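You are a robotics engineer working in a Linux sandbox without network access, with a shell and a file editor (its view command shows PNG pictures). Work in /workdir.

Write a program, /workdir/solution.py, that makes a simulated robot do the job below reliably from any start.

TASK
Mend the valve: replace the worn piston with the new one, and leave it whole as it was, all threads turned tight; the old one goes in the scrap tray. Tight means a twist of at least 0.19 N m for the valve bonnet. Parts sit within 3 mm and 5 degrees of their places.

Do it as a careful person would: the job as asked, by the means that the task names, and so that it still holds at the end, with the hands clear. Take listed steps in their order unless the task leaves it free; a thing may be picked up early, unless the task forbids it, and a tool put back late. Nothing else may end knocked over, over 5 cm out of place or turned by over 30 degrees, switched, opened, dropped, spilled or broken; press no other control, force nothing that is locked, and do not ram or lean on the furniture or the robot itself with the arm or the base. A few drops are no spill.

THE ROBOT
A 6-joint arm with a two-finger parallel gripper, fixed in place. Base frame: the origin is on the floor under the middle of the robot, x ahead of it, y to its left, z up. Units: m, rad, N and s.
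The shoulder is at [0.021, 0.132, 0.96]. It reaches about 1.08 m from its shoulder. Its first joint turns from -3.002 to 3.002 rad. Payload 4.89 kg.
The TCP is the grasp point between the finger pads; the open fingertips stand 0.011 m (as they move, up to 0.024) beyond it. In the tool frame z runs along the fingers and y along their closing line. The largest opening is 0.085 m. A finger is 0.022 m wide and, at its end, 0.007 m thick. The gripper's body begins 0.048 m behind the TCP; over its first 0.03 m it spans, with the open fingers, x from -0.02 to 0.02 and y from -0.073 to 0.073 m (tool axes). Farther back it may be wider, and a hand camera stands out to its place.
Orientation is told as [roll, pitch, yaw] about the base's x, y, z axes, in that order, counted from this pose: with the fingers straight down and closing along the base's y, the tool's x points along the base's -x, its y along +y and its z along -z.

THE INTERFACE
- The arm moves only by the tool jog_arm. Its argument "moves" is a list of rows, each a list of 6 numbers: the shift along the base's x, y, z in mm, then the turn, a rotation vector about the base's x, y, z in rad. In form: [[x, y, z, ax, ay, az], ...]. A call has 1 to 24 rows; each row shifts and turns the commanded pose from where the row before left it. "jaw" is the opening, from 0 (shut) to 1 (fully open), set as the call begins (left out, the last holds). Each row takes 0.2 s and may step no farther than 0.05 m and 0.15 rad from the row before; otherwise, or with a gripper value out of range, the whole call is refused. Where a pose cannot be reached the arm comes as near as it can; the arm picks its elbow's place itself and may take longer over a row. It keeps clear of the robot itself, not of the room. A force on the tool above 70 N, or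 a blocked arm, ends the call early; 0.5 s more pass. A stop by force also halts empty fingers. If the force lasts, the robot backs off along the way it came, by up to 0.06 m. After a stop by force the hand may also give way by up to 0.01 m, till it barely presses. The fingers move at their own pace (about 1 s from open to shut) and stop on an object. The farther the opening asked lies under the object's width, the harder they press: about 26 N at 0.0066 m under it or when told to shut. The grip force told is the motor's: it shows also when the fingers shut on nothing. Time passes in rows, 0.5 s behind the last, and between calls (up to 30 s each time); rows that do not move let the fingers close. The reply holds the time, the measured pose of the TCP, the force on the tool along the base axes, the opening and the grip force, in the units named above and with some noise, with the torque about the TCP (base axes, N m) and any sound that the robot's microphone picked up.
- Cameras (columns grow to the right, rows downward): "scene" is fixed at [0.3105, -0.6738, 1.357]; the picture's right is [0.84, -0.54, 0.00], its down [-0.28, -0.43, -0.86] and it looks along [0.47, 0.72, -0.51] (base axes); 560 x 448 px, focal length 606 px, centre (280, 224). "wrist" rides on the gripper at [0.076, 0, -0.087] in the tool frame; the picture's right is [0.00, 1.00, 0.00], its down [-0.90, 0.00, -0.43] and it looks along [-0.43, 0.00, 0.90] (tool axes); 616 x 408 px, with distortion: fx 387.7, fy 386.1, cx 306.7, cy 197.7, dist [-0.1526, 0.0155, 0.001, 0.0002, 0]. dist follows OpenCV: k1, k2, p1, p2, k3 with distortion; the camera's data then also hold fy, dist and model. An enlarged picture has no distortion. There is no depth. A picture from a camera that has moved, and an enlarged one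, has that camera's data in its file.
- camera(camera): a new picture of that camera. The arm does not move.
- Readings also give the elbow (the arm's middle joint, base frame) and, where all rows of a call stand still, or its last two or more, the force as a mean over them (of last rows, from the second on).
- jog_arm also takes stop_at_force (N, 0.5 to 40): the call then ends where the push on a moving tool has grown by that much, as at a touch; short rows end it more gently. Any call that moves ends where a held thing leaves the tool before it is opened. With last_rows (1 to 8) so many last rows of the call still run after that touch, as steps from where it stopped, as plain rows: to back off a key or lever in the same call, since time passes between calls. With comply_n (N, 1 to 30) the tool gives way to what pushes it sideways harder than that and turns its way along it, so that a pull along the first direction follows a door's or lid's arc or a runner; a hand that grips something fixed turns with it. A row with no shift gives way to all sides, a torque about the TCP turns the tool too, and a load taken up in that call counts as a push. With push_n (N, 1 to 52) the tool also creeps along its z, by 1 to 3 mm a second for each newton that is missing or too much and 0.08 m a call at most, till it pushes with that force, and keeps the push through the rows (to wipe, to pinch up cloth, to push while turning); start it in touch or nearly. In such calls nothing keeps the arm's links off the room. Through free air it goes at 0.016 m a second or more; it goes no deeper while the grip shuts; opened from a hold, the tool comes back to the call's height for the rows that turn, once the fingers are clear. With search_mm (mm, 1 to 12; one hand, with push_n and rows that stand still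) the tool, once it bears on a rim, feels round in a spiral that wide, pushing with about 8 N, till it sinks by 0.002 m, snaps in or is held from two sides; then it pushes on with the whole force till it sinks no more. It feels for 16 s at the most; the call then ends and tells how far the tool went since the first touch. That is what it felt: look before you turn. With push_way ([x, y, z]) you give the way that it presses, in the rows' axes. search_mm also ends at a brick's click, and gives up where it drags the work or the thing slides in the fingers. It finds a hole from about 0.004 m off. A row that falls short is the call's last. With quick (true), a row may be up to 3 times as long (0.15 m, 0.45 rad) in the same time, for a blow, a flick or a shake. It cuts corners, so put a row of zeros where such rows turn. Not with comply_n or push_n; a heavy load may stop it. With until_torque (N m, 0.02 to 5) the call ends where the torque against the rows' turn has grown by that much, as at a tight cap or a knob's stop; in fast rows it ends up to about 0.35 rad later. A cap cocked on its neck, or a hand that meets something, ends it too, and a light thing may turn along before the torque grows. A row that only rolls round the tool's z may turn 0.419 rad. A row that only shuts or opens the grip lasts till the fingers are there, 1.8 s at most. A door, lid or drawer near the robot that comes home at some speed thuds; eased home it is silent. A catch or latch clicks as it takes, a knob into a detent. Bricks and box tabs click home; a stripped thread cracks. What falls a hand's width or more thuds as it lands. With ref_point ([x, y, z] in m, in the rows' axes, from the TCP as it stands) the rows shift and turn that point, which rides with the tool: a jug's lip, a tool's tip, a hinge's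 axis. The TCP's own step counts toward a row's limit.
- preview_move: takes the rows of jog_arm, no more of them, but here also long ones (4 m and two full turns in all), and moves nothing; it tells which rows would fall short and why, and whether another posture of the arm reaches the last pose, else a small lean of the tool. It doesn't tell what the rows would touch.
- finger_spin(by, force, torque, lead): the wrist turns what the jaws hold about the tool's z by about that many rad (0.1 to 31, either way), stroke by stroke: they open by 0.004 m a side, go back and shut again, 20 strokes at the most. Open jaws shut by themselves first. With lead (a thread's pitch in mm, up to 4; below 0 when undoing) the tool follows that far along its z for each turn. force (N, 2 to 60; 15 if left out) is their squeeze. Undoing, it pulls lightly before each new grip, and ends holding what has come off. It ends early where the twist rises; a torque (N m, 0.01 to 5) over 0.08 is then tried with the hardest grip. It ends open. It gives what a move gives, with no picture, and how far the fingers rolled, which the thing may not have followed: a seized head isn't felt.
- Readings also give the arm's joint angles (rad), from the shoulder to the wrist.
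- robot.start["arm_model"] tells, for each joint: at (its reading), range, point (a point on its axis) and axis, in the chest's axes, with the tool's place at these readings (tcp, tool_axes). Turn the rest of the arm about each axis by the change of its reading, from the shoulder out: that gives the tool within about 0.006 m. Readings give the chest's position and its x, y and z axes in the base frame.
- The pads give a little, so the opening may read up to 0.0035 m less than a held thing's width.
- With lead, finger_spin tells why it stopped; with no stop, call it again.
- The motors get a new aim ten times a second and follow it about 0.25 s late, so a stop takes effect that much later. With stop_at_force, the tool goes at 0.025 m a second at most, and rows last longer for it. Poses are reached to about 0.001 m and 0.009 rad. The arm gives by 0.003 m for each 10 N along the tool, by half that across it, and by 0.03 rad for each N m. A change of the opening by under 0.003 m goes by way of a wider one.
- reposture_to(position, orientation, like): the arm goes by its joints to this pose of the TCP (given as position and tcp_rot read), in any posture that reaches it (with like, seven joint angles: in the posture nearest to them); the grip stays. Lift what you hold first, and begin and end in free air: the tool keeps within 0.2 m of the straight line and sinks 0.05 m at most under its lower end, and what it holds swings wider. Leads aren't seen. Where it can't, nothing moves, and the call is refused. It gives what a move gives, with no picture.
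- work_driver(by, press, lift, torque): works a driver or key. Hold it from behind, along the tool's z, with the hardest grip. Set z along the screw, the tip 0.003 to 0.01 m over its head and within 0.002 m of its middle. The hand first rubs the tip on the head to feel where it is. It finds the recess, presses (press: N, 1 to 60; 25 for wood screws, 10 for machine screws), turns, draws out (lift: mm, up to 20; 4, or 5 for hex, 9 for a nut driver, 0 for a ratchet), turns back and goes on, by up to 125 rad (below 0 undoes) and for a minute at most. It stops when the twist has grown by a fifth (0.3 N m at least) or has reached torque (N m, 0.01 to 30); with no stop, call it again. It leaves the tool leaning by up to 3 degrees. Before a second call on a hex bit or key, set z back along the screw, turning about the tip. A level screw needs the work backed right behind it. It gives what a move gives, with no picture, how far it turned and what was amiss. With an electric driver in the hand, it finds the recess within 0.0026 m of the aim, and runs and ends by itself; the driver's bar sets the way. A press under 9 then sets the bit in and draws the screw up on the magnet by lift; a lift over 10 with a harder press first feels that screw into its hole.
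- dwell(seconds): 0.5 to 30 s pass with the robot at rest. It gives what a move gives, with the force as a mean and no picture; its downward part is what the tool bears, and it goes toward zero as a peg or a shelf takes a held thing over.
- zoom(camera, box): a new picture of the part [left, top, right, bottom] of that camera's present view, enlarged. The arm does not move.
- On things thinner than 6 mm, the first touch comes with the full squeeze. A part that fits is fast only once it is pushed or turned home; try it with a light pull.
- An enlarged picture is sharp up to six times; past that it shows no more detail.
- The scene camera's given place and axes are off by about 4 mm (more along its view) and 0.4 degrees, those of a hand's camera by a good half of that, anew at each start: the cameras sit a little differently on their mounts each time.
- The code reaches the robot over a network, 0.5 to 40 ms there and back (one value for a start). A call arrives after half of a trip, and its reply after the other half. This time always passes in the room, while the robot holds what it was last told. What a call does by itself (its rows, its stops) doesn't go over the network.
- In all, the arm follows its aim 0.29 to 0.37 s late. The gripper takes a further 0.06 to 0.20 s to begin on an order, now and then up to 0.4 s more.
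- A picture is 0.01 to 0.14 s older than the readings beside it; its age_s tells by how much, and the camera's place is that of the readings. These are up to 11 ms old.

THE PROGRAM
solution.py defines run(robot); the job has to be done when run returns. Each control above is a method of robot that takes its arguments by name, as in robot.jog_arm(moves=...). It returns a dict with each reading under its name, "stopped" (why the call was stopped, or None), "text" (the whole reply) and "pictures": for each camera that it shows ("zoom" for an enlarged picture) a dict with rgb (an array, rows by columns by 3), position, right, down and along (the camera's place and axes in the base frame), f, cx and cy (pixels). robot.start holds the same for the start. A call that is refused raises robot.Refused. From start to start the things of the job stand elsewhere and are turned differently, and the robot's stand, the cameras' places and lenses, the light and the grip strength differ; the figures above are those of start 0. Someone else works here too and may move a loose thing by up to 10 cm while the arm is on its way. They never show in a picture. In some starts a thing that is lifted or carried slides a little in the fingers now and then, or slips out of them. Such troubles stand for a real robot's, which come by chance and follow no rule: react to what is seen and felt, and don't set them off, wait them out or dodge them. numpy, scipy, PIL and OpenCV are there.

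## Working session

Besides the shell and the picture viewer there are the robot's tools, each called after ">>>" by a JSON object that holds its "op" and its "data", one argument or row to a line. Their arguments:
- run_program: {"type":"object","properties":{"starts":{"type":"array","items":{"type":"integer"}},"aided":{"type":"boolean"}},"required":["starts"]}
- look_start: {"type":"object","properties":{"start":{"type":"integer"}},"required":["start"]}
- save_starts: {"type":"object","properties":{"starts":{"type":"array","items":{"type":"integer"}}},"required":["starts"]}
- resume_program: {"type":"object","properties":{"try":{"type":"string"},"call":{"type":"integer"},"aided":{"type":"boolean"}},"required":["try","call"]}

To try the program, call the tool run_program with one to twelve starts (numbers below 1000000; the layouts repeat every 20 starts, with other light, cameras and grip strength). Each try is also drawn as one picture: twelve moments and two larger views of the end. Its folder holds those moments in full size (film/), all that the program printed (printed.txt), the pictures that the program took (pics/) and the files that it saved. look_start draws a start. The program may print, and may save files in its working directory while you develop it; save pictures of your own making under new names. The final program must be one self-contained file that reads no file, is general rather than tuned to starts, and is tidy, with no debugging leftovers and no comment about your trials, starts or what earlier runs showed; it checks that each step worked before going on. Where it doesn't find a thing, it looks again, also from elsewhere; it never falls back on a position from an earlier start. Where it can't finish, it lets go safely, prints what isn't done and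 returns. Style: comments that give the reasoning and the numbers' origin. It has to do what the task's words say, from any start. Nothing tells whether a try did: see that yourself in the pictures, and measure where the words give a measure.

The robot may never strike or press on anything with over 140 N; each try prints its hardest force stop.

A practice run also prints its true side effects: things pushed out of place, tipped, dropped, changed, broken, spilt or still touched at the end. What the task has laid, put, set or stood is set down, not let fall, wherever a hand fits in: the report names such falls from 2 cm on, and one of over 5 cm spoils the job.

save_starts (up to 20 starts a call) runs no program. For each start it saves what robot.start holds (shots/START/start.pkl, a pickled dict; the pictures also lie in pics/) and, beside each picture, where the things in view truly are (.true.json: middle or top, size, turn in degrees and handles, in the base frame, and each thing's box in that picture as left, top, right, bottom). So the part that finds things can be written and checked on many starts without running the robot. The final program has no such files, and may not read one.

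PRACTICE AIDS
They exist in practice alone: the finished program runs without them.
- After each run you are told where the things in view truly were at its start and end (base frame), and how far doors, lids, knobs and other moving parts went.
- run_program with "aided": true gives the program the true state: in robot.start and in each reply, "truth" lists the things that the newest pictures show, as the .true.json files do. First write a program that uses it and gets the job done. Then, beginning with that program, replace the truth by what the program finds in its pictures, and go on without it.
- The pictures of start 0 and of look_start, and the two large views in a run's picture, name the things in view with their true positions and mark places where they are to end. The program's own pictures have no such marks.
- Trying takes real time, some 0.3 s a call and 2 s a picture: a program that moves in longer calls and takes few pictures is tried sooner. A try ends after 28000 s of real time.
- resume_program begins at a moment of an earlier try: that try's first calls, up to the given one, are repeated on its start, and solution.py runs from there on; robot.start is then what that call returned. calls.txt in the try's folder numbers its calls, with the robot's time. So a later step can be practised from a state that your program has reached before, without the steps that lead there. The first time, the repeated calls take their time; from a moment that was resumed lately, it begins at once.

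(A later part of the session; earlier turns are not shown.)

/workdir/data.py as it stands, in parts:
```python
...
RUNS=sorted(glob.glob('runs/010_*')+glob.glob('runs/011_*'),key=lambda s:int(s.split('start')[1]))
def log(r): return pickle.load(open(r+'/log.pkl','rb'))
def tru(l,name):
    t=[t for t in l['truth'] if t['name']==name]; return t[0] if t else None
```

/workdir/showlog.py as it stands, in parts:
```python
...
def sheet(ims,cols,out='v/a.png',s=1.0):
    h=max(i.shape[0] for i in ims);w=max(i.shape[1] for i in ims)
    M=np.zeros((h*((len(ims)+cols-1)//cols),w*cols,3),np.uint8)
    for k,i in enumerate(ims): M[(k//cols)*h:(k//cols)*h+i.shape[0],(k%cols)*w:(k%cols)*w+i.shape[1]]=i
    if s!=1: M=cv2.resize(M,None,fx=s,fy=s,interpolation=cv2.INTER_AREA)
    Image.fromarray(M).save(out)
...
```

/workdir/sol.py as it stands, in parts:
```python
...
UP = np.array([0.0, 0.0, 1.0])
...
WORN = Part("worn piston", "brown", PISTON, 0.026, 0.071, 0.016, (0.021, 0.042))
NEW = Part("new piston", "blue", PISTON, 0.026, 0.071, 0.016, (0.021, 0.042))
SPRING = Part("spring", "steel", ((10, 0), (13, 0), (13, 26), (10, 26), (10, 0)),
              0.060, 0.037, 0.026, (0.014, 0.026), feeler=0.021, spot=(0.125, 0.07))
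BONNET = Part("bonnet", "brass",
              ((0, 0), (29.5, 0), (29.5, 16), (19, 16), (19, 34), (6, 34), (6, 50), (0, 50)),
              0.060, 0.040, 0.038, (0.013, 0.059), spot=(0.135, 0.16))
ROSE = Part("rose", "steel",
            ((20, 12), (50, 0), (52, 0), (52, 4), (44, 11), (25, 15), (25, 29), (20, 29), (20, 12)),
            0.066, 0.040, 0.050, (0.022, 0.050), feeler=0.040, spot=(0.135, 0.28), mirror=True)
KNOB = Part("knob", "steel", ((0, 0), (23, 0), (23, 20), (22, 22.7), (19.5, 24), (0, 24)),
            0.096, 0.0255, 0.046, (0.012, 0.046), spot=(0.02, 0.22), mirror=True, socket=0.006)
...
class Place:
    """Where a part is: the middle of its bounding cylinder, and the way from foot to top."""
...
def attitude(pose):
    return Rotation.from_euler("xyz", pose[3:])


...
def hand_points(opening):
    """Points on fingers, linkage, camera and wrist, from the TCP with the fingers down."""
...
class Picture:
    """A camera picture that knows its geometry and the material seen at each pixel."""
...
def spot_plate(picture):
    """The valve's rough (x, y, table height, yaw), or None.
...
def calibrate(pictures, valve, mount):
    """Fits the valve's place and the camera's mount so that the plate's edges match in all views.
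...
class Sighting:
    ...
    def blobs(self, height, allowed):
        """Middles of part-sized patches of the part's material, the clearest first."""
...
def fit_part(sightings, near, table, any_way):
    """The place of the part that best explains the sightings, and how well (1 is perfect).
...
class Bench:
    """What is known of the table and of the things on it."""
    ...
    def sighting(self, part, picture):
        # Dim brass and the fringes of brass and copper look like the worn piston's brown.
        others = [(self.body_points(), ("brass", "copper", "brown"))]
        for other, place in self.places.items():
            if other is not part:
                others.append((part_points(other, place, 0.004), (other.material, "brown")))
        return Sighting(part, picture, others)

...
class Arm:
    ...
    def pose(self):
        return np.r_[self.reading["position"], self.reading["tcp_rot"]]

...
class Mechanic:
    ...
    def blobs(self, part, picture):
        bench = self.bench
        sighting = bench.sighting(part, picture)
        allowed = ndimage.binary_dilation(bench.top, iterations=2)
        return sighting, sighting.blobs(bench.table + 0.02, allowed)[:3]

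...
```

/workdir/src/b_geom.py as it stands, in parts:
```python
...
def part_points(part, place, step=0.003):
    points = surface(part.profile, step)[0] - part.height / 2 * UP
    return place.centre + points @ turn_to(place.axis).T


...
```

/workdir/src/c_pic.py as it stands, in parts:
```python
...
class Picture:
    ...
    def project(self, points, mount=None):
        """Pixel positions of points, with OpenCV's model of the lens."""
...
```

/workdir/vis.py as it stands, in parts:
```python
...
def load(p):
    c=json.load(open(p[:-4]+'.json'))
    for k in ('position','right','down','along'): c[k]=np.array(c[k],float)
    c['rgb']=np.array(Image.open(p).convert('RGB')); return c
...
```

```bash
cd /workdir; cat src/g_job.py
```

```text
# -------------------------------------------------------------------------------------- the job

NEAR, FAR = 0.25, 0.45      # camera to table for a close look and for an overview
ROOM = 0.024                # the fingers open by this much more than the part is wide
CLEARANCE = 0.012           # a carried part passes this far over everything
TIGHT = 0.32                # N m; 0.19 is asked, and the bonnet came undone at about 0.35
TRIES = 5


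class Mechanic:
    def __init__(self, robot):
        self.robot, self.arm = robot, Arm(robot)
        self.bench = None
        self.mount, self.tint = np.zeros(6), None
        self.part = None            # the part in the fingers
        self.load = None            # its points, in the hand's axes
        self.doubtful = set()       # parts that may not be standing upright on the table
        # The camera's told place and the TCP reading disagree by about 1 mm.  The fingers go by
        # the TCP reading, so the camera is placed from that, by its lever in its own axes.
        first = Picture(robot.start["pictures"]["wrist"], tint=np.zeros(2))
        self.lever = first.told_axes @ (first.told_origin - self.arm.pose[:3])

    # ---- moving

    def bulk(self, opening):
        """Points of the hand and of what it holds."""
        points = hand_points(round(min(opening, OPEN), 3))
        return points if self.part is None else np.vstack([points, self.load])

    def travel(self, goal, opening):
        """Takes the empty hand over everything to the goal, or as low over it as is safe."""
        arm, heights = self.arm, self.bench.heights(spread=2)
        points = np.vstack([self.bulk(arm.opening), self.bulk(opening)])
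        way = np.abs(goal - arm.aim) @ [1, 1, 0, 0.1, 0.1, 0.1]
        floors = [floor_at(heights, pose, points) + 0.015
                  for pose in np.linspace(arm.aim, goal, 2 + int(way / 0.01))]
        # A thing that has been moved is not on the map; 0.11 m clears the tallest loose one.
        top = max(*floors, self.bench.table + 0.11 if way > 0.01 else 0)
        if arm.aim[2] < top - 0.015:
            arm.move(at_height(arm.aim, top))
        arm.move(at_height(goal, max(top, goal[2])), at_height(goal, max(floors[-1], goal[2])),
                 opening=opening)

    def carry(self, goal):
        """Takes the held part over the goal, all the way as low as the things on the table allow."""
        arm, heights = self.arm, self.bench.heights(spread=2)
        points = self.bulk(arm.opening)
        route = self.bench.route(arm.aim, goal, floor_map(heights, arm.aim, points))
        legs = math.ceil(max(len(route) / 4, np.abs(goal - arm.aim)[3:].sum() / 0.14))
        along = np.linspace(0, len(route) - 1, legs + 1)
        knots = np.linspace(arm.aim, goal, legs + 1)
        for k in (0, 1):
            knots[:, k] = np.interp(along, np.arange(len(route)), route[:, k])
        floors = [max(floor_at(heights, pose, points) for pose in np.linspace(a, b, 5))
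                  for a, b in itertools.pairwise(knots)]
        knots[:, 2] = np.maximum(floors[:1] + floors, floors + floors[-1:]) + CLEARANCE
        arm.move(*knots, pace=0.03)

    def free_spot(self, wish, angles, points, radius):
        """The pose nearest to `wish` where these points can come down to the bare table."""
        bench = self.bench
        floor = floor_map(bench.heights(spread=3), np.r_[0, 0, 0, angles], points)
        free = (floor < floor.min() + 0.001) & (bench.edge_distance() > radius + 0.045)
        for _ in range(10):
            if free.any():
                spot = GRID[free][np.argmin(np.linalg.norm(GRID[free] - wish, axis=1))]
                pose = np.r_[spot, floor.min(), angles]
                if self.arm.reaches(pose + [0, 0, 0.1, 0, 0, 0]):
                    return pose
                free &= np.linalg.norm(GRID - spot, axis=2) > 0.06
        raise Trouble("no free place on the table")

    # ---- looking

    def picture(self):
        reply = self.robot.camera(camera="wrist")
        raw, pose = dict(reply["pictures"]["wrist"]), self.arm.pose
        raw["position"] = pose[:3] + self.lever @ [raw["right"], raw["down"], raw["along"]]
        points = self.bulk(self.arm.opening)
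        fingers = pose[:3] + attitude(pose).apply(points[points[:, 2] < 0.045])
        picture = Picture(raw, self.mount, self.tint, fingers)
        if self.tint is None:
            self.tint = picture.tint
        return picture

    def view_pose(self, point, distance, angles):
        """The pose that shows the point above the fingers, 18 degrees from the tool's axis."""
        turn = Rotation.from_euler("xyz", angles)
        pose = np.r_[point - turn.apply(LENS + distance * axis_from(math.radians(162), 0)), angles]
        for _ in range(15):
            if self.arm.reaches(pose):
                break
            pose[:2] *= 0.97        # from nearer the robot the point is still in the picture
        return pose

    def look(self, xy, distance, angles=(0, 0, 0)):
        point = np.r_[xy[:2], self.bench.table + 0.02]
        self.travel(self.view_pose(point, distance, angles), OPEN)
        return self.picture()

    def overview_points(self, sideways):
        """Where to aim to see the table from its front edge to the leaflet."""
        return [self.bench.valve[:2] + [dx, dy]
                for k, dy in enumerate(sideways) for dx in (-0.16, 0.02)[::(-1) ** k]]

    def find_valve(self):
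        """Spots the plate, then calibrates the camera on it from all sides."""
        arm = self.arm
        rough = spot_plate(Picture(self.robot.start["pictures"]["scene"]))
        guesses = [] if rough is None else [rough[:2]]
        guesses += [np.array([x, y]) for x in (0.8, 0.6) for y in (0.0, -0.35, 0.35)]
        for guess in guesses:
            # Nothing is mapped yet, so the hand keeps above the leaflet's top.
            pose = self.view_pose(np.r_[guess, NOMINAL_TABLE], FAR, (0, 0, 0))
            arm.move(at_height(arm.aim, max(arm.aim[2], pose[2])), pose, opening=OPEN)
            pictures = [self.picture()]
            valve = spot_plate(pictures[0])
            if valve is not None:
                break
            self.tint = None
        else:
            raise Trouble("the valve is not to be seen")
        valve, _, _ = calibrate(pictures, valve, self.mount)
        self.bench = Bench(valve)
        self.bench.places = {part: self.bench.home(part)
                             for part in (WORN, SPRING, BONNET, ROSE, KNOB)}
        # Leaning views tell heights and the camera's turn; turned ones tell its sideways offset.
        for angles in ((0.45, 0, 0), (-0.45, 0, 0), (0, 0, -1.57), (0, 0, 0), (0, 0, 1.57)):
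            pictures.append(self.look(valve, 0.29, angles))
        valve, self.mount, matches = calibrate(pictures, valve, self.mount)
        if matches < 250:           # a good fit has about 600
            raise Trouble("the valve's plate does not match its model")
        self.bench.valve = valve
        self.bench.places = {part: self.bench.home(part) for part in self.bench.places}
        for picture in pictures:
            picture.mount = self.mount
            self.bench.note(picture)

    def survey(self):
        """Maps the table, and finds the tray and the new piston."""
        bench, blobs = self.bench, []
        for point in self.overview_points((0.2, -0.2)):
            picture = self.look(point, FAR)
            bench.note(picture)
            tray = spot_tray(picture, bench.table)
            bench.tray = bench.tray if tray is None else tray
            blobs += list(bench.sighting(NEW, picture).blobs(bench.table + 0.03, bench.top)[:1])
        bench.outline_table()
        self.find_tray()
        blobs = [blob for blob in blobs if bench.top[cells(blob)]]
        self.find(NEW, blobs[0] if blobs else bench.valve[:2])

    def find_tray(self):
        bench = self.bench
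        points = [] if bench.tray is None else [bench.tray[:2]]
        for point in points + self.overview_points((-0.2, -0.5, 0.2, 0.5)):
            tray = spot_tray(self.look(point, 0.33 if points and point is points[0] else FAR),
                             bench.table)
            if tray is not None:
                bench.tray = tray
                return
        raise Trouble("the scrap tray is not to be seen")

    def blobs(self, part, picture):
        bench = self.bench
        sighting = bench.sighting(part, picture)
        allowed = ndimage.binary_dilation(bench.top, iterations=2)
        return sighting, sighting.blobs(bench.table + 0.02, allowed)[:3]

    def examine(self, part, xy):
        """Looks closely at a patch that may be the part; returns its place or None."""
        bench = self.bench
        sighting, blobs = self.blobs(part, self.look(xy, NEAR))
        blobs = [blob for blob in blobs if np.linalg.norm(blob - xy) < 0.035]
        if not blobs:
            return None
        if part not in self.doubtful:
            place, quality = fit_part([sighting], blobs[0], bench.table, any_way=False)
            if quality > 0.75:
                return place
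        sightings = [sighting] + [bench.sighting(part, self.look(blobs[0], NEAR, angles))
                                  for angles in ((0.55, 0, 0), (0, -0.35, 0), (-0.55, 0, 0))]
        place, quality = fit_part(sightings, blobs[0], bench.table, any_way=True)
        return place if quality > 0.55 else None

    def find(self, part, last_seen):
        """Finds a loose part: where it was, else on the whole table, outward from there."""
        self.bench.places.pop(part, None)
        points = sorted(self.overview_points((-0.5, -0.2, 0.2, 0.5)),
                        key=lambda point: np.linalg.norm(point - last_seen[:2]))

        def candidates():
            yield last_seen[:2]
            for point in [last_seen, *points]:
                yield from self.blobs(part, self.look(point, FAR))[1]

        for xy in candidates():
            place = self.examine(part, xy)
            if place is not None:
                self.bench.places[part] = place
                return place
        raise Trouble(f"the {part.name} is not to be seen")

    # ---- gripping and letting go

    def pinch(self, part, place, pose, width):
        """Comes down round the part and grips it; False if the fingers do not meet that width."""
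        arm = self.arm
        self.travel(pose, width + ROOM)
        arm.settle(at_height(pose, arm.aim[2])[:3])
        if not arm.feel(pose[2], 8):
            arm.settle(pose[:3])
            if arm.shut_on(width):
                self.part = part
                self.load = attitude(pose).inv().apply(part_points(part, place) - pose[:3])
                self.bench.places.pop(part, None)
                return True
            arm.jaws(width + ROOM)
        arm.move(at_height(arm.aim, arm.aim[2] + 0.06))
        return False

    def let_go(self):
        """Opens the fingers and enters the part where they leave it."""
        arm, part = self.arm, self.part
        self.bench.places[part] = standing(part, arm.pose[:3] - part.grip * UP)
        self.part = None
        arm.jaws(arm.opening + 0.02)

    def set_down(self):
        """Lowers the held part till it touches, and lets go."""
        lowest = floor_at(np.full(GRID.shape[:2], self.bench.table), self.arm.aim, self.load)
        if not self.arm.feel(lowest - 0.02, 3):
            raise Slipped
        self.let_go()

    def after_slip(self):
        """Frees the hand, and notes that the part lies somewhere near."""
        arm, part = self.arm, self.part
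        arm.hold, self.part = None, None
        arm.jaws(0.0)
        if arm.opening > 0.004:     # it has only slid to a thinner place: it must not fall
            arm.feel(self.bench.table + 0.025, 3)
        if part is not None:
            print(f"the {part.name} slipped")
            self.doubtful.add(part)
            self.bench.places[part] = standing(part, np.r_[arm.pose[:2], self.bench.table])
        arm.jaws(min(arm.opening + 0.02, OPEN))
        arm.move(at_height(arm.aim, max(arm.aim[2] + 0.03, self.bench.table + 0.15)))
        self.robot.dwell(seconds=4)     # a round part may still be rolling

    def fetch(self, part):
        """Grips a loose part upright, after standing it up if it has fallen over."""
        bench = self.bench
        for _ in range(2 * TRIES):
            place = self.find(part, bench.places[part].centre)
            if not place.upright:
                self.stand_up(part, place)
                continue
            tcp = place.centre + (part.grip - part.height / 2) * UP
            heights, points = bench.heights(spread=1, without=part), self.bulk(part.width + ROOM)
            poses = [np.r_[tcp, 0, 0, yaw] for yaw in (0, 0.5, -0.5, 1, -1, 1.57, -1.57)]
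            pose = min(poses, key=lambda pose: max(floor_at(heights, pose, points), tcp[2] - 0.001))
            if self.pinch(part, place, pose, part.width):
                return
            self.doubtful.add(part)
        raise Trouble(f"the {part.name} cannot be gripped")

    def lying_grips(self, part, place):
        """Ways to grip a fallen part across its widest band, the best first.

        Each is the pose to grip in, and the pitch to turn the hand to so that the part stands.
        """
        heights = self.bench.heights(spread=1, without=part)
        level, width = part.band
        points = np.vstack([self.bulk(width), self.bulk(width + ROOM)])
        heading = math.atan2(place.axis[1], place.axis[0])
        grips = []
        for yaw in (heading + np.arange(12) * math.pi / 6 + math.pi) % (2 * math.pi) - math.pi:
            axis = Rotation.from_rotvec(-yaw * UP).apply(place.axis)
            if abs(axis[1]) > 0.15 or abs(yaw) > YAW_LIMIT:
                continue            # the closing line has to be square to the part's axis
            lean = math.atan2(axis[0], axis[2])
            lean -= 2 * math.pi * (lean > 2.6)      # upside down, either way round will do
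            for pitch, shift in itertools.product(np.radians(np.arange(-40, 41, 10)),
                                                  (0, 0.004, -0.004)):
                # At a pitch of -40 degrees the camera comes near the table, at 62 the wrist.
                end = np.clip(pitch - lean, math.radians(-40), math.radians(62))
                point = place.centre + (level + shift - part.height / 2) * place.axis
                turn = Rotation.from_euler("xyz", [0, pitch, yaw])
                pose = np.r_[point + turn.apply(UP) * (fingertip(width) - 0.007), 0, pitch, yaw]
                load = turn.inv().apply(part_points(part, place) - pose[:3])
                ending = Rotation.from_rotvec([0, end, 0])
                spare = ending.apply(load)[:, 2].min() - ending.apply(points)[:, 2].min()
                blocked = max(floor_at(heights, pose, points) + 0.001 - pose[2], spare + 0.001, 0)
                left = abs(lean + end - pitch)
                cost = 200 * blocked + left + 0.1 * abs(pitch) + 0.02 * abs(yaw) + 10 * abs(shift)
                grips.append((cost, pose, end))
        return [(pose, end) for _, pose, end in sorted(grips, key=lambda grip: grip[0])]

    def stand_up(self, part, place):
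        """Turns a fallen part toward upright by up to 100 degrees and sets it down."""
        print(f"standing the {part.name} up")
        self.doubtful.add(part)
        grip = next((grip for grip in self.lying_grips(part, place)[:30]
                     if self.arm.reaches(grip[0])), None)
        if grip is None:
            raise Trouble(f"the {part.name} lies out of reach")
        if self.pinch(part, place, grip[0], part.band[1]):
            # The wrist leans sideways and away from the valve: no link then nears the table.
            angles = (0, grip[1], self.free_side() * math.pi / 2)
            wish = self.bench.valve[:2] + [-0.13, 0.25 * self.free_side()]
            self.carry(self.free_spot(wish, angles, self.bulk(part.band[1] + ROOM), part.radius))
            self.set_down()

    def free_side(self):
        """The side of the valve, as the sign of y, that the tray is not on."""
        return 1 if self.bench.tray[1] < self.bench.valve[1] else -1

    def lay_out(self):
        """Sets the held part down in a row in front of the valve, and sees that it stands."""
        part = self.part
        wish = self.bench.valve[:2] + np.multiply(part.spot, [-1, self.free_side()])
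        self.carry(self.free_spot(wish, (0, 0, 0), self.bulk(part.width + ROOM), part.radius))
        self.set_down()
        self.find(part, self.bench.places[part].centre)

    def scrap(self):
        """Sets the worn piston down in the tray; True if it is then seen there."""
        bench = self.bench
        for _ in range(3):
            # The place in the tray that is nearest to the robot, as the tray may be hard to reach.
            inside = GRID[bench.in_tray(GRID, WORN.radius + 0.024)]
            self.carry(np.r_[inside[np.argmin(np.linalg.norm(inside, axis=1))], 0, 0, 0, 0])
            break
        self.set_down()
        return self.is_scrapped()

    def is_scrapped(self):
        self.find_tray()
        place = self.find(WORN, self.bench.places[WORN].centre)
        return self.bench.in_tray(place.centre, 0.015) and place.centre[2] < self.bench.table + 0.045

    # ---- work on the valve

    def seat_pose(self, part, yaw=0.0):
        return np.r_[self.bench.valve[:3] + (part.seat + part.grip) * UP, 0, 0, yaw]

    def regrip_bonnet(self, yaw):
        self.arm.jaws(BONNET.width + 0.012)
        self.arm.spin(yaw - self.arm.aim[5])
        if not self.arm.shut_on(BONNET.width):
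            raise Slipped

    def unscrew(self):
        """Turns the gripped bonnet till a light pull lifts it off."""
        arm = self.arm
        turns = THREAD_LENGTH / THREAD_PITCH
        for strokes in (math.ceil(turns * math.pi / YAW_LIMIT), 2, 2, 2):
            for _ in range(strokes):
                self.regrip_bonnet(-YAW_LIMIT)
                arm.spin(2 * YAW_LIMIT, on_thread=True)
            z = arm.aim[2]
            if not arm.feel(z + 0.008, 8):
                arm.spin(-arm.aim[5])
                return
            arm.move(at_height(arm.aim, min(z, self.seat_pose(BONNET)[2] + THREAD_LENGTH)))
        raise Trouble("the bonnet does not come undone")

    def screw_tight(self):
        """Screws the gripped bonnet down; True once it resists with the wanted twist."""
        arm = self.arm
        rest = arm.twist()
        arm.jog([[0, 0, -1, 0, 0, 0]])      # about 3 N, so that the thread takes
        for _ in range(10):
            if arm.aim[5] < -YAW_LIMIT + 0.5:
                self.regrip_bonnet(YAW_LIMIT)
            if not arm.spin(-YAW_LIMIT - arm.aim[5], on_thread=True, until_torque=0.15):
                continue
            twist = 0.0
            for _ in range(8):
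                if arm.aim[5] < -YAW_LIMIT + 0.1:
                    self.regrip_bonnet(0.0)
                arm.spin(-0.08)
                twist = max(twist, arm.twist() - rest)
                if twist > TIGHT:
                    return True
            if twist > 0.25:        # the fingers slide at about this twist when the grip is weak
                return True
        return False

    def lift_off(self, part):
        """Takes the part off the valve; False if the fingers do not find it there."""
        arm = self.arm
        if not self.pinch(part, self.bench.home(part), self.seat_pose(part), part.width):
            return False
        if part is BONNET:
            self.unscrew()
        # The knob's catch lets go at about 8 N; the other parts only rest on their seats.
        clear = floor_at(self.bench.heights(spread=2), arm.aim, self.load)
        if arm.feel(clear + 0.002, 25):
            raise Trouble(f"the {part.name} is stuck")
        return True

    def take_off(self, part):
        """Gets the part off the valve, onto the table or, if it is the worn one, into the tray."""
        for _ in range(TRIES):
            try:
                if not self.lift_off(part):
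                    self.fetch(part)
                if part is not WORN:
                    return self.lay_out()
                if self.scrap():
                    return
            except Slipped:
                self.after_slip()
        raise Trouble(f"the {part.name} could not be taken off")

    def insert(self):
        """Lowers the held part onto its seat; False if it stays caught on top."""
        arm, part = self.arm, self.part
        seat = self.seat_pose(part)
        depth = seat[2] + (THREAD_LENGTH if part is BONNET else 0)
        self.carry(seat)
        arm.settle(at_height(seat, arm.aim[2])[:3])
        arm.feel(depth - 0.005, 8 if part is KNOB else 5)
        if arm.pose[2] > depth + 0.0015:
            arm.search(12 if part is KNOB else 8)
        # A part that has slid in the fingers is home while the hand is still some mm too high.
        return arm.pose[2] < depth + 0.008

    def is_seated(self, part):
        """Presses on the part's top with the fingertips, and checks the height of the touch."""
        arm = self.arm
        touch = at_height(self.seat_pose(part), self.bench.table + part.seat + part.height
                          + fingertip(part.feeler))
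        self.travel(touch, part.feeler)
        arm.jaws(part.feeler)
        arm.settle(at_height(touch, arm.aim[2])[:3])
        arm.feel(touch[2] - 0.006, 12 if part is KNOB else 5)
        error = arm.pose[2] - touch[2]
        arm.move(at_height(arm.aim, arm.aim[2] + 0.03))
        return abs(error) < 0.002

    def put_on(self, part):
        for _ in range(TRIES):
            try:
                self.fetch(part)
                if not self.insert():
                    self.doubtful.add(part)
                    self.lay_out()
                    continue
                tight = part is not BONNET or self.screw_tight()
                self.let_go()
                if self.is_seated(part) and tight:
                    self.bench.places[part] = self.bench.home(part)
                    return
            except Slipped:
                self.after_slip()
            self.take_off(part)
        raise Trouble(f"the {part.name} does not go home")

    def withdraw(self):
        """Sets down whatever is still held, and takes the hand well clear."""
        arm = self.arm
        if self.part is not None:
            try:
                self.set_down()
            except Slipped:
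                self.after_slip()
        arm.move(at_height(arm.aim, max(arm.aim[2], NOMINAL_TABLE + 0.2)))
        arm.jaws(OPEN)


def run(robot):
    mechanic = Mechanic(robot)
    steps = [("find the valve", mechanic.find_valve), ("survey the table", mechanic.survey)]
    steps += [(f"take off the {part.name}", functools.partial(mechanic.take_off, part))
              for part in (KNOB, ROSE, BONNET, SPRING, WORN)]
    steps += [(f"fit the {part.name}", functools.partial(mechanic.put_on, part))
              for part in (NEW, SPRING, BONNET, ROSE, KNOB)]
    try:
        while steps:
            steps[0][1]()
            steps.pop(0)
        print("The valve is mended.")
    except (Trouble, robot.Refused) as trouble:
        print(f"Stopped: {trouble}.  Not done: {', '.join(name for name, _ in steps)}.")
    mechanic.withdraw()
```

```bash
cd /workdir; cat aided.py; cat data.py; cat showlog.py; cat last.sh; cat mont.py
```

```text
import numpy as np, math, pickle
from scipy.spatial.transform import Rotation as Rot
np.set_printoptions(precision=4,suppress=True,linewidth=200)
T=0.74
PART={'push knob':dict(h=0.0255,w=0.046,seat=0.096,H=0.024),'chrome rose':dict(h=0.040,w=0.050,seat=0.066,H=0.029),
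 'valve bonnet':dict(h=0.040,w=0.038,seat=0.066,H=0.05),'valve spring':dict(h=0.037,w=0.026,seat=0.060,H=0.026),
 'worn piston':dict(h=0.071,w=0.016,seat=0.026,H=0.062),'new piston':dict(h=0.071,w=0.016,seat=0.026,H=0.062)}
class Lost(Exception): pass
class A:
    def __init__(s,robot):
        s.r=robot; s.last=robot.start; s.cp=s.p.copy(); s.cR=s.R; s.log=[]; s.known={t['name']:t for t in robot.start['truth']}; s.held=None
    @property
    def p(s): return np.array(s.last['position'])
    @property
    def R(s): return Rot.from_euler('xyz',s.last['tcp_rot'])
    def say(s,tag):
        r=s.last; print(tag,'t',r['t'],'p',r['position'],r['tcp_rot'],'F',r['ft_force'],'T',r['wrist_torque'],'o',r['opening'],'g',r['grasp_force'])
    def jog(s,rows,**k):
        rows=np.array(rows,float); r=s.last=s.r.jog_arm(moves=rows.tolist(),**k)
        ex=[l for l in r['text'].split('\n') if l.split(':')[0] not in ('t','position','tcp_rot','ft_force','wrist_torque','opening','grasp_force','joint angles','elbow','chest position','chest axes','mean force') and not l.startswith('joints allow') and 'as much as was asked' not in l]
        if ex: s.say('  !! %s keys %s'%(ex,[k for k in r if k not in s.r.start]))
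        if r['stopped']:
            d=rows[:,:3].sum(0)/1000; n=np.linalg.norm(d)
            if 'as much as was asked' in r['stopped']: s.cp=s.cp+d/n*((s.p-s.cp)@d/n)
            else: s.cp=s.p.copy(); s.cR=s.R
        else:
            for row in rows: s.cp=s.cp+row[:3]/1000; s.cR=Rot.from_rotvec(row[3:])*s.cR
        if s.held and r['opening']<PART[s.held]['w']-0.006 or (s.held and r['stopped'] and 'asked' not in r['stopped']):
            s.say('LOST '+s.held); h=s.held; s.held=None; raise Lost(h)
        return r
    def rows(s,pts,R=None,step=0.045):
        out=[]; p=s.cp; cR=s.cR
        for q in pts:
            d=np.array(q)-p; rv=np.zeros(3) if R is None else (R*cR.inv()).as_rotvec()
            if np.linalg.norm(d)<1e-4 and np.linalg.norm(rv)<1e-3: continue
            n=max(1,math.ceil(np.linalg.norm(d)/step),math.ceil(np.linalg.norm(rv)/0.145))
            out+=[list(d*1000/n)+list(rv/n)]*n; p=np.array(q); cR=cR if R is None else R
        return out
    def go(s,*pts,R=Rot.identity(),step=0.045,**k):
        rows=s.rows(pts,R,step)+[[0]*6]
        for i in range(0,len(rows),24): s.jog(rows[i:i+24],**k)
    def settle(s,p,tol=0.0005):
        for i in range(3):
            e=np.array(p)-s.p
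            if np.abs(e[:2]).max()<tol and abs(e[2])<0.001: break
            s.jog([list(e*800)+[0,0,0]])
    def spin(s,ang,dz=0,**k):
        n=math.ceil(abs(ang)/0.41); return s.jog([[0,0,dz/n,0,0,ang/n]]*n,**k)
    def dz(s,mm,n=1,**k): return s.jog([[0,0,mm/n,0,0,0]]*n,**k)
    def jaw(s,w): return s.jog([[0]*6],jaw=min(1,max(0,w/0.085)))
    def cam(s,tag,c='wrist',name=None):
        r=s.r.camera(camera=c)
        for t in r['truth']:
            old=s.known.get(t['name'])
            if old and 'centre' in t and t['name'] not in (name,s.held) and np.linalg.norm(np.subtract(t['centre'],old['centre']))>0.008: print('  MOVED',tag,old,t)
            s.known[t['name']]=t
        s.log.append(dict(tag=tag,pic=r['pictures'][c],cam=c,truth=r['truth'],last={k:v for k,v in s.last.items() if k not in('pictures','truth')},held=s.held,name=name))
        if name:
            t=[t for t in r['truth'] if t['name']==name]
            if t: print('  ',tag,name,'foot-tcp',np.round((np.array(t[0]['centre'])-[0,0,PART[name]['H']/2]-s.p+[0,0,PART[name]['h']])*1000,1),'tilt',t[0]['tilt'],'t',s.last['t'])
            else: print('  ',tag,name,'not seen')
    def xy(s,name): return np.array((s.known[name].get('centre') or s.known[name]['top'])[:2])
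    def over(s,xy,z,zt=0.91,**k):
        zt=max(zt,s.cp[2],z); s.go([*s.cp[:2],zt],[*xy,zt],[*xy,z],**k)
    def grip(s,name,xy,foot):
        P=PART[name]; g=[*xy,foot+P['h']]
        s.go([*xy,s.cp[2]],[*xy,g[2]+0.008],jaw=min(1,(P['w']+0.024)/0.085)); s.go(g); s.settle(g); s.jaw(0); s.say('grip '+name)
        if abs(s.last['opening']-P['w'])>0.004: raise Lost(name)
        s.held=name
    def release(s):
        w=PART[s.held]['w']; n=s.held; s.held=None; s.jaw(w+0.02); s.go(s.cp+[0,0,0.06]); s.cam('released',name=n)
    def pick(s,name):
        for i in range(3):
            xy=s.xy(name); s.over(xy,T+PART[name]['h']+0.07,jaw=1); s.cam('look',name=name)
            if np.linalg.norm(xy-s.xy(name))<0.01: break
            print('  MOVED',name,xy,s.xy(name))
        s.grip(name,s.xy(name),T); s.cam('gripped',name=name)
    def put(s,xy,foot=T):
        P=PART[s.held]; s.over(xy,foot+P['h']+0.02); s.cam('before put',name=s.held); s.dz(-30,15,stop_at_force=3); s.say('put %.4f'%(s.p[2]-foot-P['h'])); s.release()
    def insert(s,V,clear,force=4):
        P=PART[s.held]; z=T+P['seat']+P['h']; s.over(V,z+clear); s.settle([*V,z+clear]); s.cam('before insert',name=s.held)
        n=min(24,math.ceil((clear+0.005)/0.003)); s.dz(-(clear+0.005)*1000,n,stop_at_force=force); s.say('insert %.4f'%(s.p[2]-z))
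        if s.p[2]-z>0.003: raise Lost('jam')
def job(a):
    V=a.xy('push knob'); print('V',V)
    a.over(V+[-0.03,0],T+0.30,zt=1.04); a.cam('survey0')
    a.go([*V,T+0.17]); a.cam('survey1')
    for k,sg in enumerate((1,-1)):
        R=Rot.from_rotvec([sg*0.45,0,0]); a.go(np.array([*V,T+0.04])+R.apply([0,0,0.15]),R=R); a.cam('survey%d'%(2+k))
    a.go([*V,T+0.18]); a.spin(2.2); a.cam('survey4'); a.spin(-4.4); a.cam('survey5'); a.spin(2.2)
    spots=[]; obs=[a.xy('new piston')]
    cand=[V+[x,y] for x in np.arange(-0.16,0.03,0.01) for y in np.arange(-0.05,0.35,0.01)]
    for name,r in (('valve spring',0.035),('valve bonnet',0.045),('push knob',0.045),('chrome rose',0.06)):
        ok=[c for c in cand if np.hypot(max(0,abs(c[0]-V[0])-0.05),max(0,abs(c[1]-V[1])-0.1))>r+0.02 and np.linalg.norm(c-obs[0])>r+0.06 and all(np.linalg.norm(c-q)>r+rq+0.01 for _,q,rq in spots) and np.hypot(c[0]-0.06,c[1])<0.84]
        spots.append((name,min(ok,key=lambda c:np.linalg.norm(c-V)),r))
    spot={n:q for n,q,_ in spots}; print(spot)
    for name in ('push knob','chrome rose'):
        if name!='push knob': a.over(V,0.91,jaw=1); a.cam('valve')
        a.grip(name,V,T+PART[name]['seat']); a.cam('gripped',name=name); a.dz(12,4); a.dz(20,2); a.put(spot[name])
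    a.over(V,0.91,jaw=1); a.cam('valve')
    a.spin(-2.85); a.go([*V,0.85],R=None,jaw=0.65); a.go([*V,0.84],R=None)
    for i in range(4):
        if i: a.jaw(0.05); a.spin(-5.7)
        a.jaw(0); a.spin(5.7,1.8 if i<3 else 1.0); a.say('undo')
    a.held='valve bonnet'; a.dz(8,3); a.say('pull'); a.dz(25,2); a.spin(-2.85); a.cam('lifted',name=a.held); a.put(spot['valve bonnet'])
    for name in ('valve spring','worn piston'):
        a.over(V,0.90,jaw=1); a.cam('valve'); a.grip(name,V,T+PART[name]['seat']); a.cam('gripped',name=name); a.dz(50,5)
        if name=='valve spring': a.put(spot[name])
        else:
            xy=a.xy('scrap'); d=xy-[0.06,0]; r=np.linalg.norm(d); xy=xy-d/r*min(0.02,max(0,r-0.86))
            a.over(xy,0.88,zt=0.89); a.cam('tray',name=name); a.put(xy,T+0.004)
    a.over(V,0.90,jaw=1); a.cam('valve')
    a.pick('new piston'); a.insert(V,0.052); a.release()
    a.pick('valve spring'); a.insert(V,0.034); a.release()
    a.pick('valve bonnet'); a.insert(V,0.028); a.held=None; a.dz(-1)
    for i in range(5):
        if i: a.jaw(0.05); a.spin(5.7); a.jaw(0)
        ang=5.7 if i else 2.85
        r=a.spin(-ang,-ang/math.pi,until_torque=0.2); a.say('screw')
        if r['stopped']: break
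    for i in range(3): a.spin(-0.1); a.say('tight')
    a.jaw(0.06); a.dz(60,2); a.spin(-a.last['tcp_rot'][2]); a.cam('released',name='valve bonnet')
    a.pick('chrome rose'); a.insert(V,0.05); a.release()
    a.pick('push knob'); a.insert(V,0.02,8); a.release()
def run(robot):
    a=A(robot)
    try: job(a)
    except Lost as e:
        print('LOST',e); a.cam('lost0'); a.jaw(0.085); a.go(a.cp+[0,0,0.08]); a.cam('lost1'); a.cam('lost2','scene'); print([t for t in a.known.values() if t['name']==e.args[0]])
    finally: pickle.dump(a.log,open('log.pkl','wb'))
import pickle,glob,numpy as np
RUNS=sorted(glob.glob('runs/010_*')+glob.glob('runs/011_*'),key=lambda s:int(s.split('start')[1]))
def log(r): return pickle.load(open(r+'/log.pkl','rb'))
def tru(l,name):
    t=[t for t in l['truth'] if t['name']==name]; return t[0] if t else None
import pickle,sys,numpy as np,cv2
from PIL import Image
def sheet(ims,cols,out='v/a.png',s=1.0):
    h=max(i.shape[0] for i in ims);w=max(i.shape[1] for i in ims)
    M=np.zeros((h*((len(ims)+cols-1)//cols),w*cols,3),np.uint8)
    for k,i in enumerate(ims): M[(k//cols)*h:(k//cols)*h+i.shape[0],(k%cols)*w:(k%cols)*w+i.shape[1]]=i
    if s!=1: M=cv2.resize(M,None,fx=s,fy=s,interpolation=cv2.INTER_AREA)
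    Image.fromarray(M).save(out)
def lab(im,t):
    im=np.ascontiguousarray(im).copy(); cv2.putText(im,t,(4,16),0,0.55,(255,255,0),1); return im
if __name__=='__main__':
    L=pickle.load(open(f'runs/{sys.argv[1]}/log.pkl','rb'))
    idx=eval(sys.argv[2]); sheet([lab(L[i]['pic']['rgb'],f"{i} {L[i]['tag']} {L[i].get('name')}") for i in idx],int(sys.argv[3]),s=float(sys.argv[4]))
#!/bin/bash
d=$(ls -d /workdir/runs/* | tail -1); echo $d
cd $d/pics; python3 /workdir/mont.py /workdir/v/a.png ${1:-3} ${2:-1.0} $(ls *.png | grep -v ^000)
import sys
from PIL import Image, ImageDraw
def mont(files,out,cols,scale=1.0,label=True):
    ims=[Image.open(f).convert('RGB') for f in files]
    w=max(i.width for i in ims);h=max(i.height for i in ims)
    w=int(w*scale);h=int(h*scale)
    rows=(len(ims)+cols-1)//cols
    M=Image.new('RGB',(w*cols,h*rows))
    for k,i in enumerate(ims):
        i=i.resize((int(i.width*scale),int(i.height*scale)),Image.LANCZOS)
        if label: ImageDraw.Draw(i).text((3,3),files[k][-34:],fill=(255,255,0))
        M.paste(i,((k%cols)*w,(k//cols)*h))
    M.save(out)
if __name__=='__main__':
    mont(sys.argv[4:],sys.argv[1],int(sys.argv[2]),float(sys.argv[3]))
```

View /workdir/start0/pics/000_scene.png

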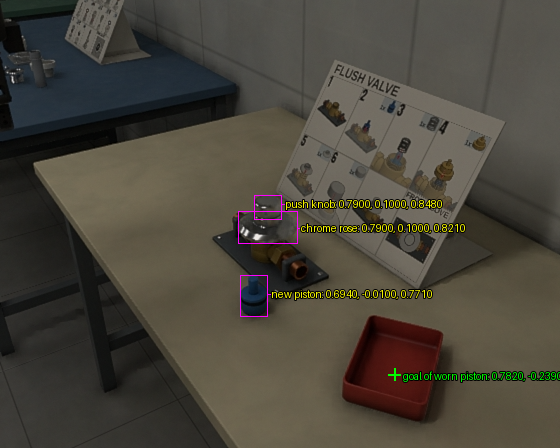

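```bash
cd /workdir; ls runs runs/012_start2 | head -80; cat shots/0/pics/*scene*.true.json | head -120
```

```text
runs:
002_start0
003_start0
004_start0
005_start0
006_start0
007_start0
008_start0
009_start0
010_start1
010_start2
010_start3
010_start6
011_start10
011_start11
011_start12
011_start13
011_start14
011_start15
011_start16
011_start4
011_start5
011_start7
011_start8
011_start9
012_start2

runs/012_start2:
calls.txt
exp.txt
film
film.png
pics
printed.txt
solution.py
{"time_s": 0.0, "things": [{"name": "new piston", "centre": [0.694, -0.01, 0.771], "size": [0.042, 0.042, 0.062], "yaw": 69.0, "tilt": 0, "foot_top_z": [0.74, 0.802], "box": [240, 275, 267, 316]}, {"name": "chrome rose", "centre": [0.79, 0.1, 0.821], "size": [0.104, 0.104, 0.029], "yaw": -90.0, "tilt": 0, "foot_top_z": [0.806, 0.835], "box": [238, 211, 297, 243]}, {"name": "push knob", "centre": [0.79, 0.1, 0.848], "size": [0.046, 0.046, 0.024], "yaw": -90.0, "tilt": 0, "foot_top_z": [0.836, 0.86], "box": [254, 195, 281, 219]}, {"name": "scrap", "top": [0.782, -0.239, 0.744], "size": [0.144, 0.104], "yaw": -145.0}]}
```

```bash
cd /workdir; cat t1.py | head -60; cat > t2.py <<'EOF'
import sol, data, numpy as np, time, sys, pickle
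from sol import *
np.set_printoptions(precision=2,suppress=True,linewidth=200)
NAME={'push knob':KNOB,'chrome rose':ROSE,'valve bonnet':BONNET,'valve spring':SPRING,'worn piston':WORN,'new piston':NEW}
def mk(l,lever,mount=np.zeros(6),tint=None):
    raw=dict(l['pic']); pose=np.r_[l['last']['position'],l['last']['tcp_rot']]
    raw['position']=pose[:3]+lever@[raw['right'],raw['down'],raw['along']]
    pts=hand_points(round(min(l['last']['opening'],0.085),3))
    return Picture(raw,mount,tint,pose[:3]+attitude(pose).apply(pts[pts[:,2]<0.045]))
def setup(r):
    L=data.log(r); s=int(r.split('start')[1]); st=pickle.load(open(f'shots/{s}/start.pkl','rb'))
    w=st['pictures']['wrist']; lever=np.array([w['right'],w['down'],w['along']])@(np.array(w['position'])-st['position'])
    S=[l for l in L if l['tag'].startswith('survey')]
    p0=mk(S[0],lever); P=[p0]+[mk(l,lever,tint=p0.tint) for l in S[1:]]
    v=spot_plate(p0); v,_,_=calibrate(P[:1],v,np.zeros(6)); v,m,n=calibrate(P,v,np.zeros(6))
    return L,lever,v,m,p0.tint
if __name__=='__main__':
  for r in data.RUNS[int(sys.argv[1])::int(sys.argv[2])]:
    L,lever,v,m,tint=setup(r); print(r)
    for i,l in enumerate(L):
        if l['tag']!='look': continue
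        part=NAME[l['name']]; t=data.tru(l,l['name'])
        b=Bench(v)
        for q in l['truth']:
            if q['name'] in NAME and q['name']!=l['name']: b.places[NAME[q['name']]]=Place(np.array(q['centre']),UP)
        t0=time.time(); pic=mk(l,lever,m,tint); s=b.sighting(part,pic); bl=s.blobs(b.table+0.02,b.top)[:3]
        bl2=[x for x in bl if np.linalg.norm(x-t['centre'][:2])<0.035]
        if not bl2: print('  ',i,part.name,'NO BLOB',bl); continue
        pl,q=fit_part([s],bl2[0],b.table,False)
        print('  ',i,part.name,'blob',(bl2[0]-t['centre'][:2])*1000,len(bl),'fit',(pl.centre-t['centre'])*1000,'q %.2f'%q,'t %.1f'%(time.time()-t0))
EOF
(python t2.py 0 2 > v/o0.txt 2>&1 &) ; python t2.py 1 2 > v/o1.txt 2>&1; sleep 5; cat v/o0.txt v/o1.txt
```

```text
from sol import *
from data import *
import time,json
np.set_printoptions(precision=2,suppress=True,linewidth=200)
for k in range(20):
    s=pickle.load(open(f'shots/{k}/start.pkl','rb')); tr=json.load(open(f'shots/{k}/pics/000_scene.true.json'))['things']
    V=[t for t in tr if t['name']=='push knob'][0]['centre']
    t=time.time(); p=Picture(s['pictures']['scene']); v=spot_plate(p); print(k,p.tint,None if v is None else ((v[:2]-V[:2])*1000,v[3]),round(time.time()-t,2))
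runs/010_start1
runs/010_start3
   27 new piston blob [5. 3.] 1 fit [2.72 0.6  0.52] q 0.75 t 0.3
   31 spring blob [ 4. -1.] 1 fit [0.73 0.48 0.52] q 0.74 t 0.3
   35 bonnet blob [-2. -1.] 1 fit [ 1.59 -0.33  0.52] q 0.80 t 0.3
   39 rose blob [-11.  -0.] 1 fit [0.27 0.36 1.02] q 0.80 t 0.5
   43 knob blob [0. 0.] 2 fit [-1.93  0.33  0.52] q 0.78 t 0.3
runs/011_start5
   27 new piston blob [2. 0.] 1 fit [ 3.64 -0.48  0.36] q 0.76 t 0.4
   31 spring blob [6. 1.] 1 fit [ 0.51 -0.12  0.36] q 0.75 t 0.3
   35 bonnet blob [-4.  1.] 1 fit [1.63 0.37 0.36] q 0.81 t 0.4
runs/011_start7
   27 new piston blob [ 3. -2.] 1 fit [ 2.6  -0.17  0.5 ] q 0.75 t 0.3
   31 spring NO BLOB [[ 0.96  0.09]
 [ 0.92 -0.01]
 [ 0.83 -0.09]]
   35 bonnet blob [-0. -0.] 1 fit [ 1.9  -0.67  0.5 ] q 0.82 t 0.4
runs/011_start9
runs/011_start11
runs/011_start13
   27 new piston blob [ 5. -0.] 1 fit [ 2.06 -0.49  0.8 ] q 0.76 t 0.3
   31 spring blob [ 3. -1.] 1 fit [0.1 0.3 0.8] q 0.70 t 0.3
   35 bonnet blob [-1. -2.] 1 fit [ 1.8  -0.47  0.8 ] q 0.82 t 0.4
runs/011_start15
runs/010_start2
   27 new piston blob [6. 2.] 1 fit [ 3.11 -0.13  0.21] q 0.75 t 0.3
   31 spring blob [5. 0.] 1 fit [-0.03  0.53  0.21] q 0.71 t 0.3
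   35 bonnet blob [-5. -1.] 1 fit [ 1.66 -0.93  0.21] q 0.80 t 0.4
   39 rose blob [-14.  -0.] 1 fit [1.13 0.19 0.71] q 0.80 t 0.4
   43 knob blob [ 0. -0.] 3 fit [-1.43 -0.25  0.21] q 0.77 t 0.3
runs/011_start4
   27 new piston blob [ 2. -1.] 1 fit [2.74 0.14 0.63] q 0.75 t 0.2
   31 spring blob [ 5. -0.] 1 fit [0.56 0.47 0.63] q 0.74 t 0.2
   35 bonnet blob [-1. -1.] 1 fit [ 2.22 -0.27  0.63] q 0.81 t 0.2
   39 rose blob [-10.   1.] 1 fit [ 0.5  -0.18  1.13] q 0.79 t 0.3
runs/010_start6
   27 new piston blob [ 4. -2.] 1 fit [ 2.96 -0.37  0.52] q 0.74 t 0.5
   31 spring blob [ 5. -0.] 2 fit [0.33 0.31 0.52] q 0.72 t 0.3
   35 bonnet blob [-1. -0.] 1 fit [ 1.32 -0.34  0.52] q 0.81 t 0.5
   39 rose blob [-10.   5.] 1 fit [ 0.33 -0.14  1.02] q 0.79 t 0.6
   43 knob blob [ 0. -0.] 2 fit [-1.12  0.31  0.52] q 0.77 t 0.2
runs/011_start8
   27 new piston blob [6. 3.] 1 fit [3.16 0.62 0.6 ] q 0.75 t 0.4
runs/011_start10
   27 new piston blob [2. 2.] 1 fit [2.78 0.71 0.49] q 0.76 t 0.4
runs/011_start12
   27 new piston blob [ 6. -2.] 1 fit [2.88 0.01 0.69] q 0.76 t 0.3
runs/011_start14
   27 new piston blob [3. 2.] 1 fit [2.58 0.06 0.47] q 0.76 t 0.4
runs/011_start16
   27 new piston blob [4. 1.] 1 fit [ 3.66 -0.71  0.5 ] q 0.76 t 0.3
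   31 spring blob [ 6. -0.] 1 fit [0.95 0.15 0.5 ] q 0.76 t 0.3
   35 bonnet blob [-1. -0.] 1 fit [ 2.24 -0.73  0.5 ] q 0.78 t 0.3
   39 rose blob [-10.   1.] 1 fit [ 1.06 -0.71  1.  ] q 0.80 t 0.5
   43 knob blob [0. 0.] 2 fit [-0.65 -0.79  0.5 ] q 0.77 t 0.3
```

```bash
cd /workdir; cat > t3.py <<'EOF'
from t2 import *
from showlog import sheet,lab
COL=np.array([(200,190,150),(255,255,255),(80,80,110),(255,200,0),(140,80,20),(255,120,60),(255,0,0),(0,80,255),(0,0,0)],np.uint8)
def crop(pic,c,img,s=4,h=55):
    u,v=pic.project(np.array(c)); u,v=int(u),int(v)
    im=np.pad(img,((h,h),(h,h),(0,0)))[v:v+2*h,u:u+2*h]
    return cv2.resize(im,None,fx=s,fy=s,interpolation=cv2.INTER_NEAREST),(u-h,v-h)
def outline(pic,part,place,im,o,s=4,col=(0,255,0)):
    P=(pic.project(part_points(part,place,0.0007))-o+0.5)*s
    m=np.zeros(im.shape[:2],np.uint8)
    for u,v in P: cv2.circle(m,(int(round(u)),int(round(v))),1,1,-1)
    m=cv2.morphologyEx(m,cv2.MORPH_CLOSE,np.ones((5,5),np.uint8))
    cs,_=cv2.findContours(m,cv2.RETR_EXTERNAL,cv2.CHAIN_APPROX_NONE); cv2.drawContours(im,cs,-1,col,1); return im
if __name__=='__main__':
    ims=[]
    for r,idx in (('runs/011_start16',(27,31,35,43)),('runs/011_start7',(31,))):
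        L,lever,v,m,tint=setup(r)
        for i in idx:
            l=L[i]; part=NAME[l['name']]; t=data.tru(l,l['name']); pic=mk(l,lever,m,tint)
            a,o=crop(pic,t['centre'],np.clip(l['pic']['rgb']*1.5,0,255).astype(np.uint8),3,60); b,_=crop(pic,t['centre'],COL[pic.labels],3,60)
            pl=Place(np.array(t['centre']),UP)
            ims.append((outline(pic,part,pl,a,o,3),outline(pic,part,pl,b,o,3)))
    sheet([a for a,b in ims]+[b for a,b in ims],len(ims))
EOF
python t3.py
```

```text
(no output)
```

View /workdir/v/a.png

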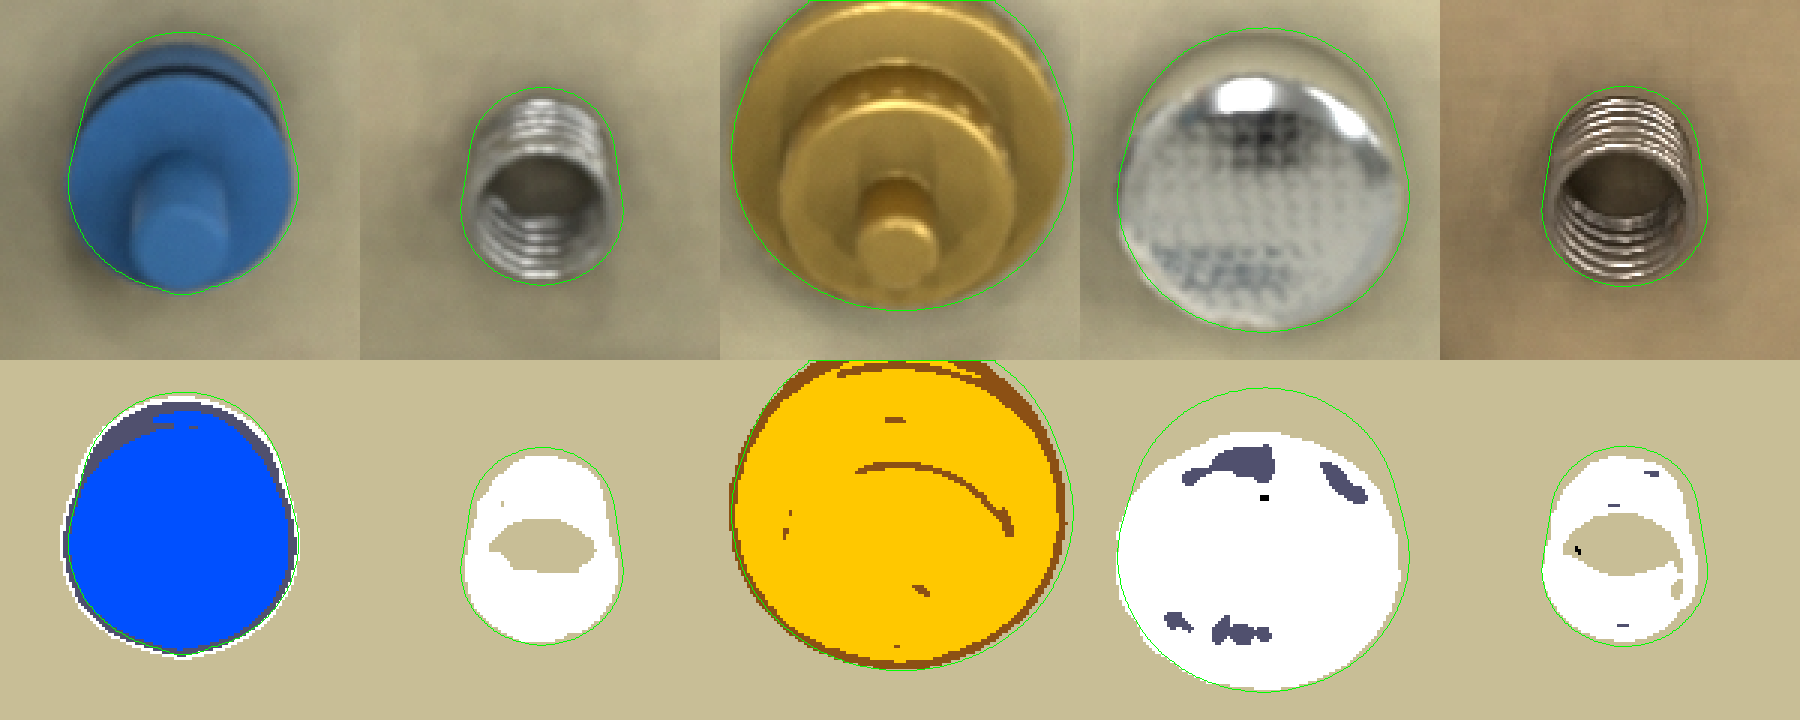

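```bash
cd /workdir; ls runs/00*/pics | grep -i zoom | head -40; cat > t4.py <<'EOF'
from t3 import *
ims=[]
for r in ('runs/011_start16','runs/010_start2'):
    L,lever,v,m,tint=setup(r)
    for i,l in enumerate(L):
        if l['tag'] in('tray',) or (l['tag']=='before insert' and l['name']=='new piston') or (l['tag']=='released' and l['name']=='worn piston'):
            ims.append(lab(np.clip(l['pic']['rgb']*1.4,0,255).astype(np.uint8),f"{r[-7:]} {i} {l['tag']}"))
sheet(ims,3)
EOF
python t4.py
```

```text
001_zoom.json
001_zoom.png
002_zoom.json
002_zoom.png
003_zoom.json
003_zoom.png
004_zoom.json
004_zoom.png
005_zoom.json
005_zoom.png
006_zoom.json
006_zoom.png
007_zoom.json
007_zoom.png
008_zoom.json
008_zoom.png
009_zoom.json
009_zoom.png
013_zoom.json
013_zoom.png
023_zoom.json
023_zoom.png
025_zoom.json
025_zoom.png
005_zoom.json
005_zoom.png
016_zoom.json
016_zoom.png
030_zoom.json
030_zoom.png
037_zoom.json
037_zoom.png
048_zoom.json
048_zoom.png
053_zoom.json
053_zoom.png
076_zoom.json
076_zoom.png
079_zoom.json
079_zoom.png
```

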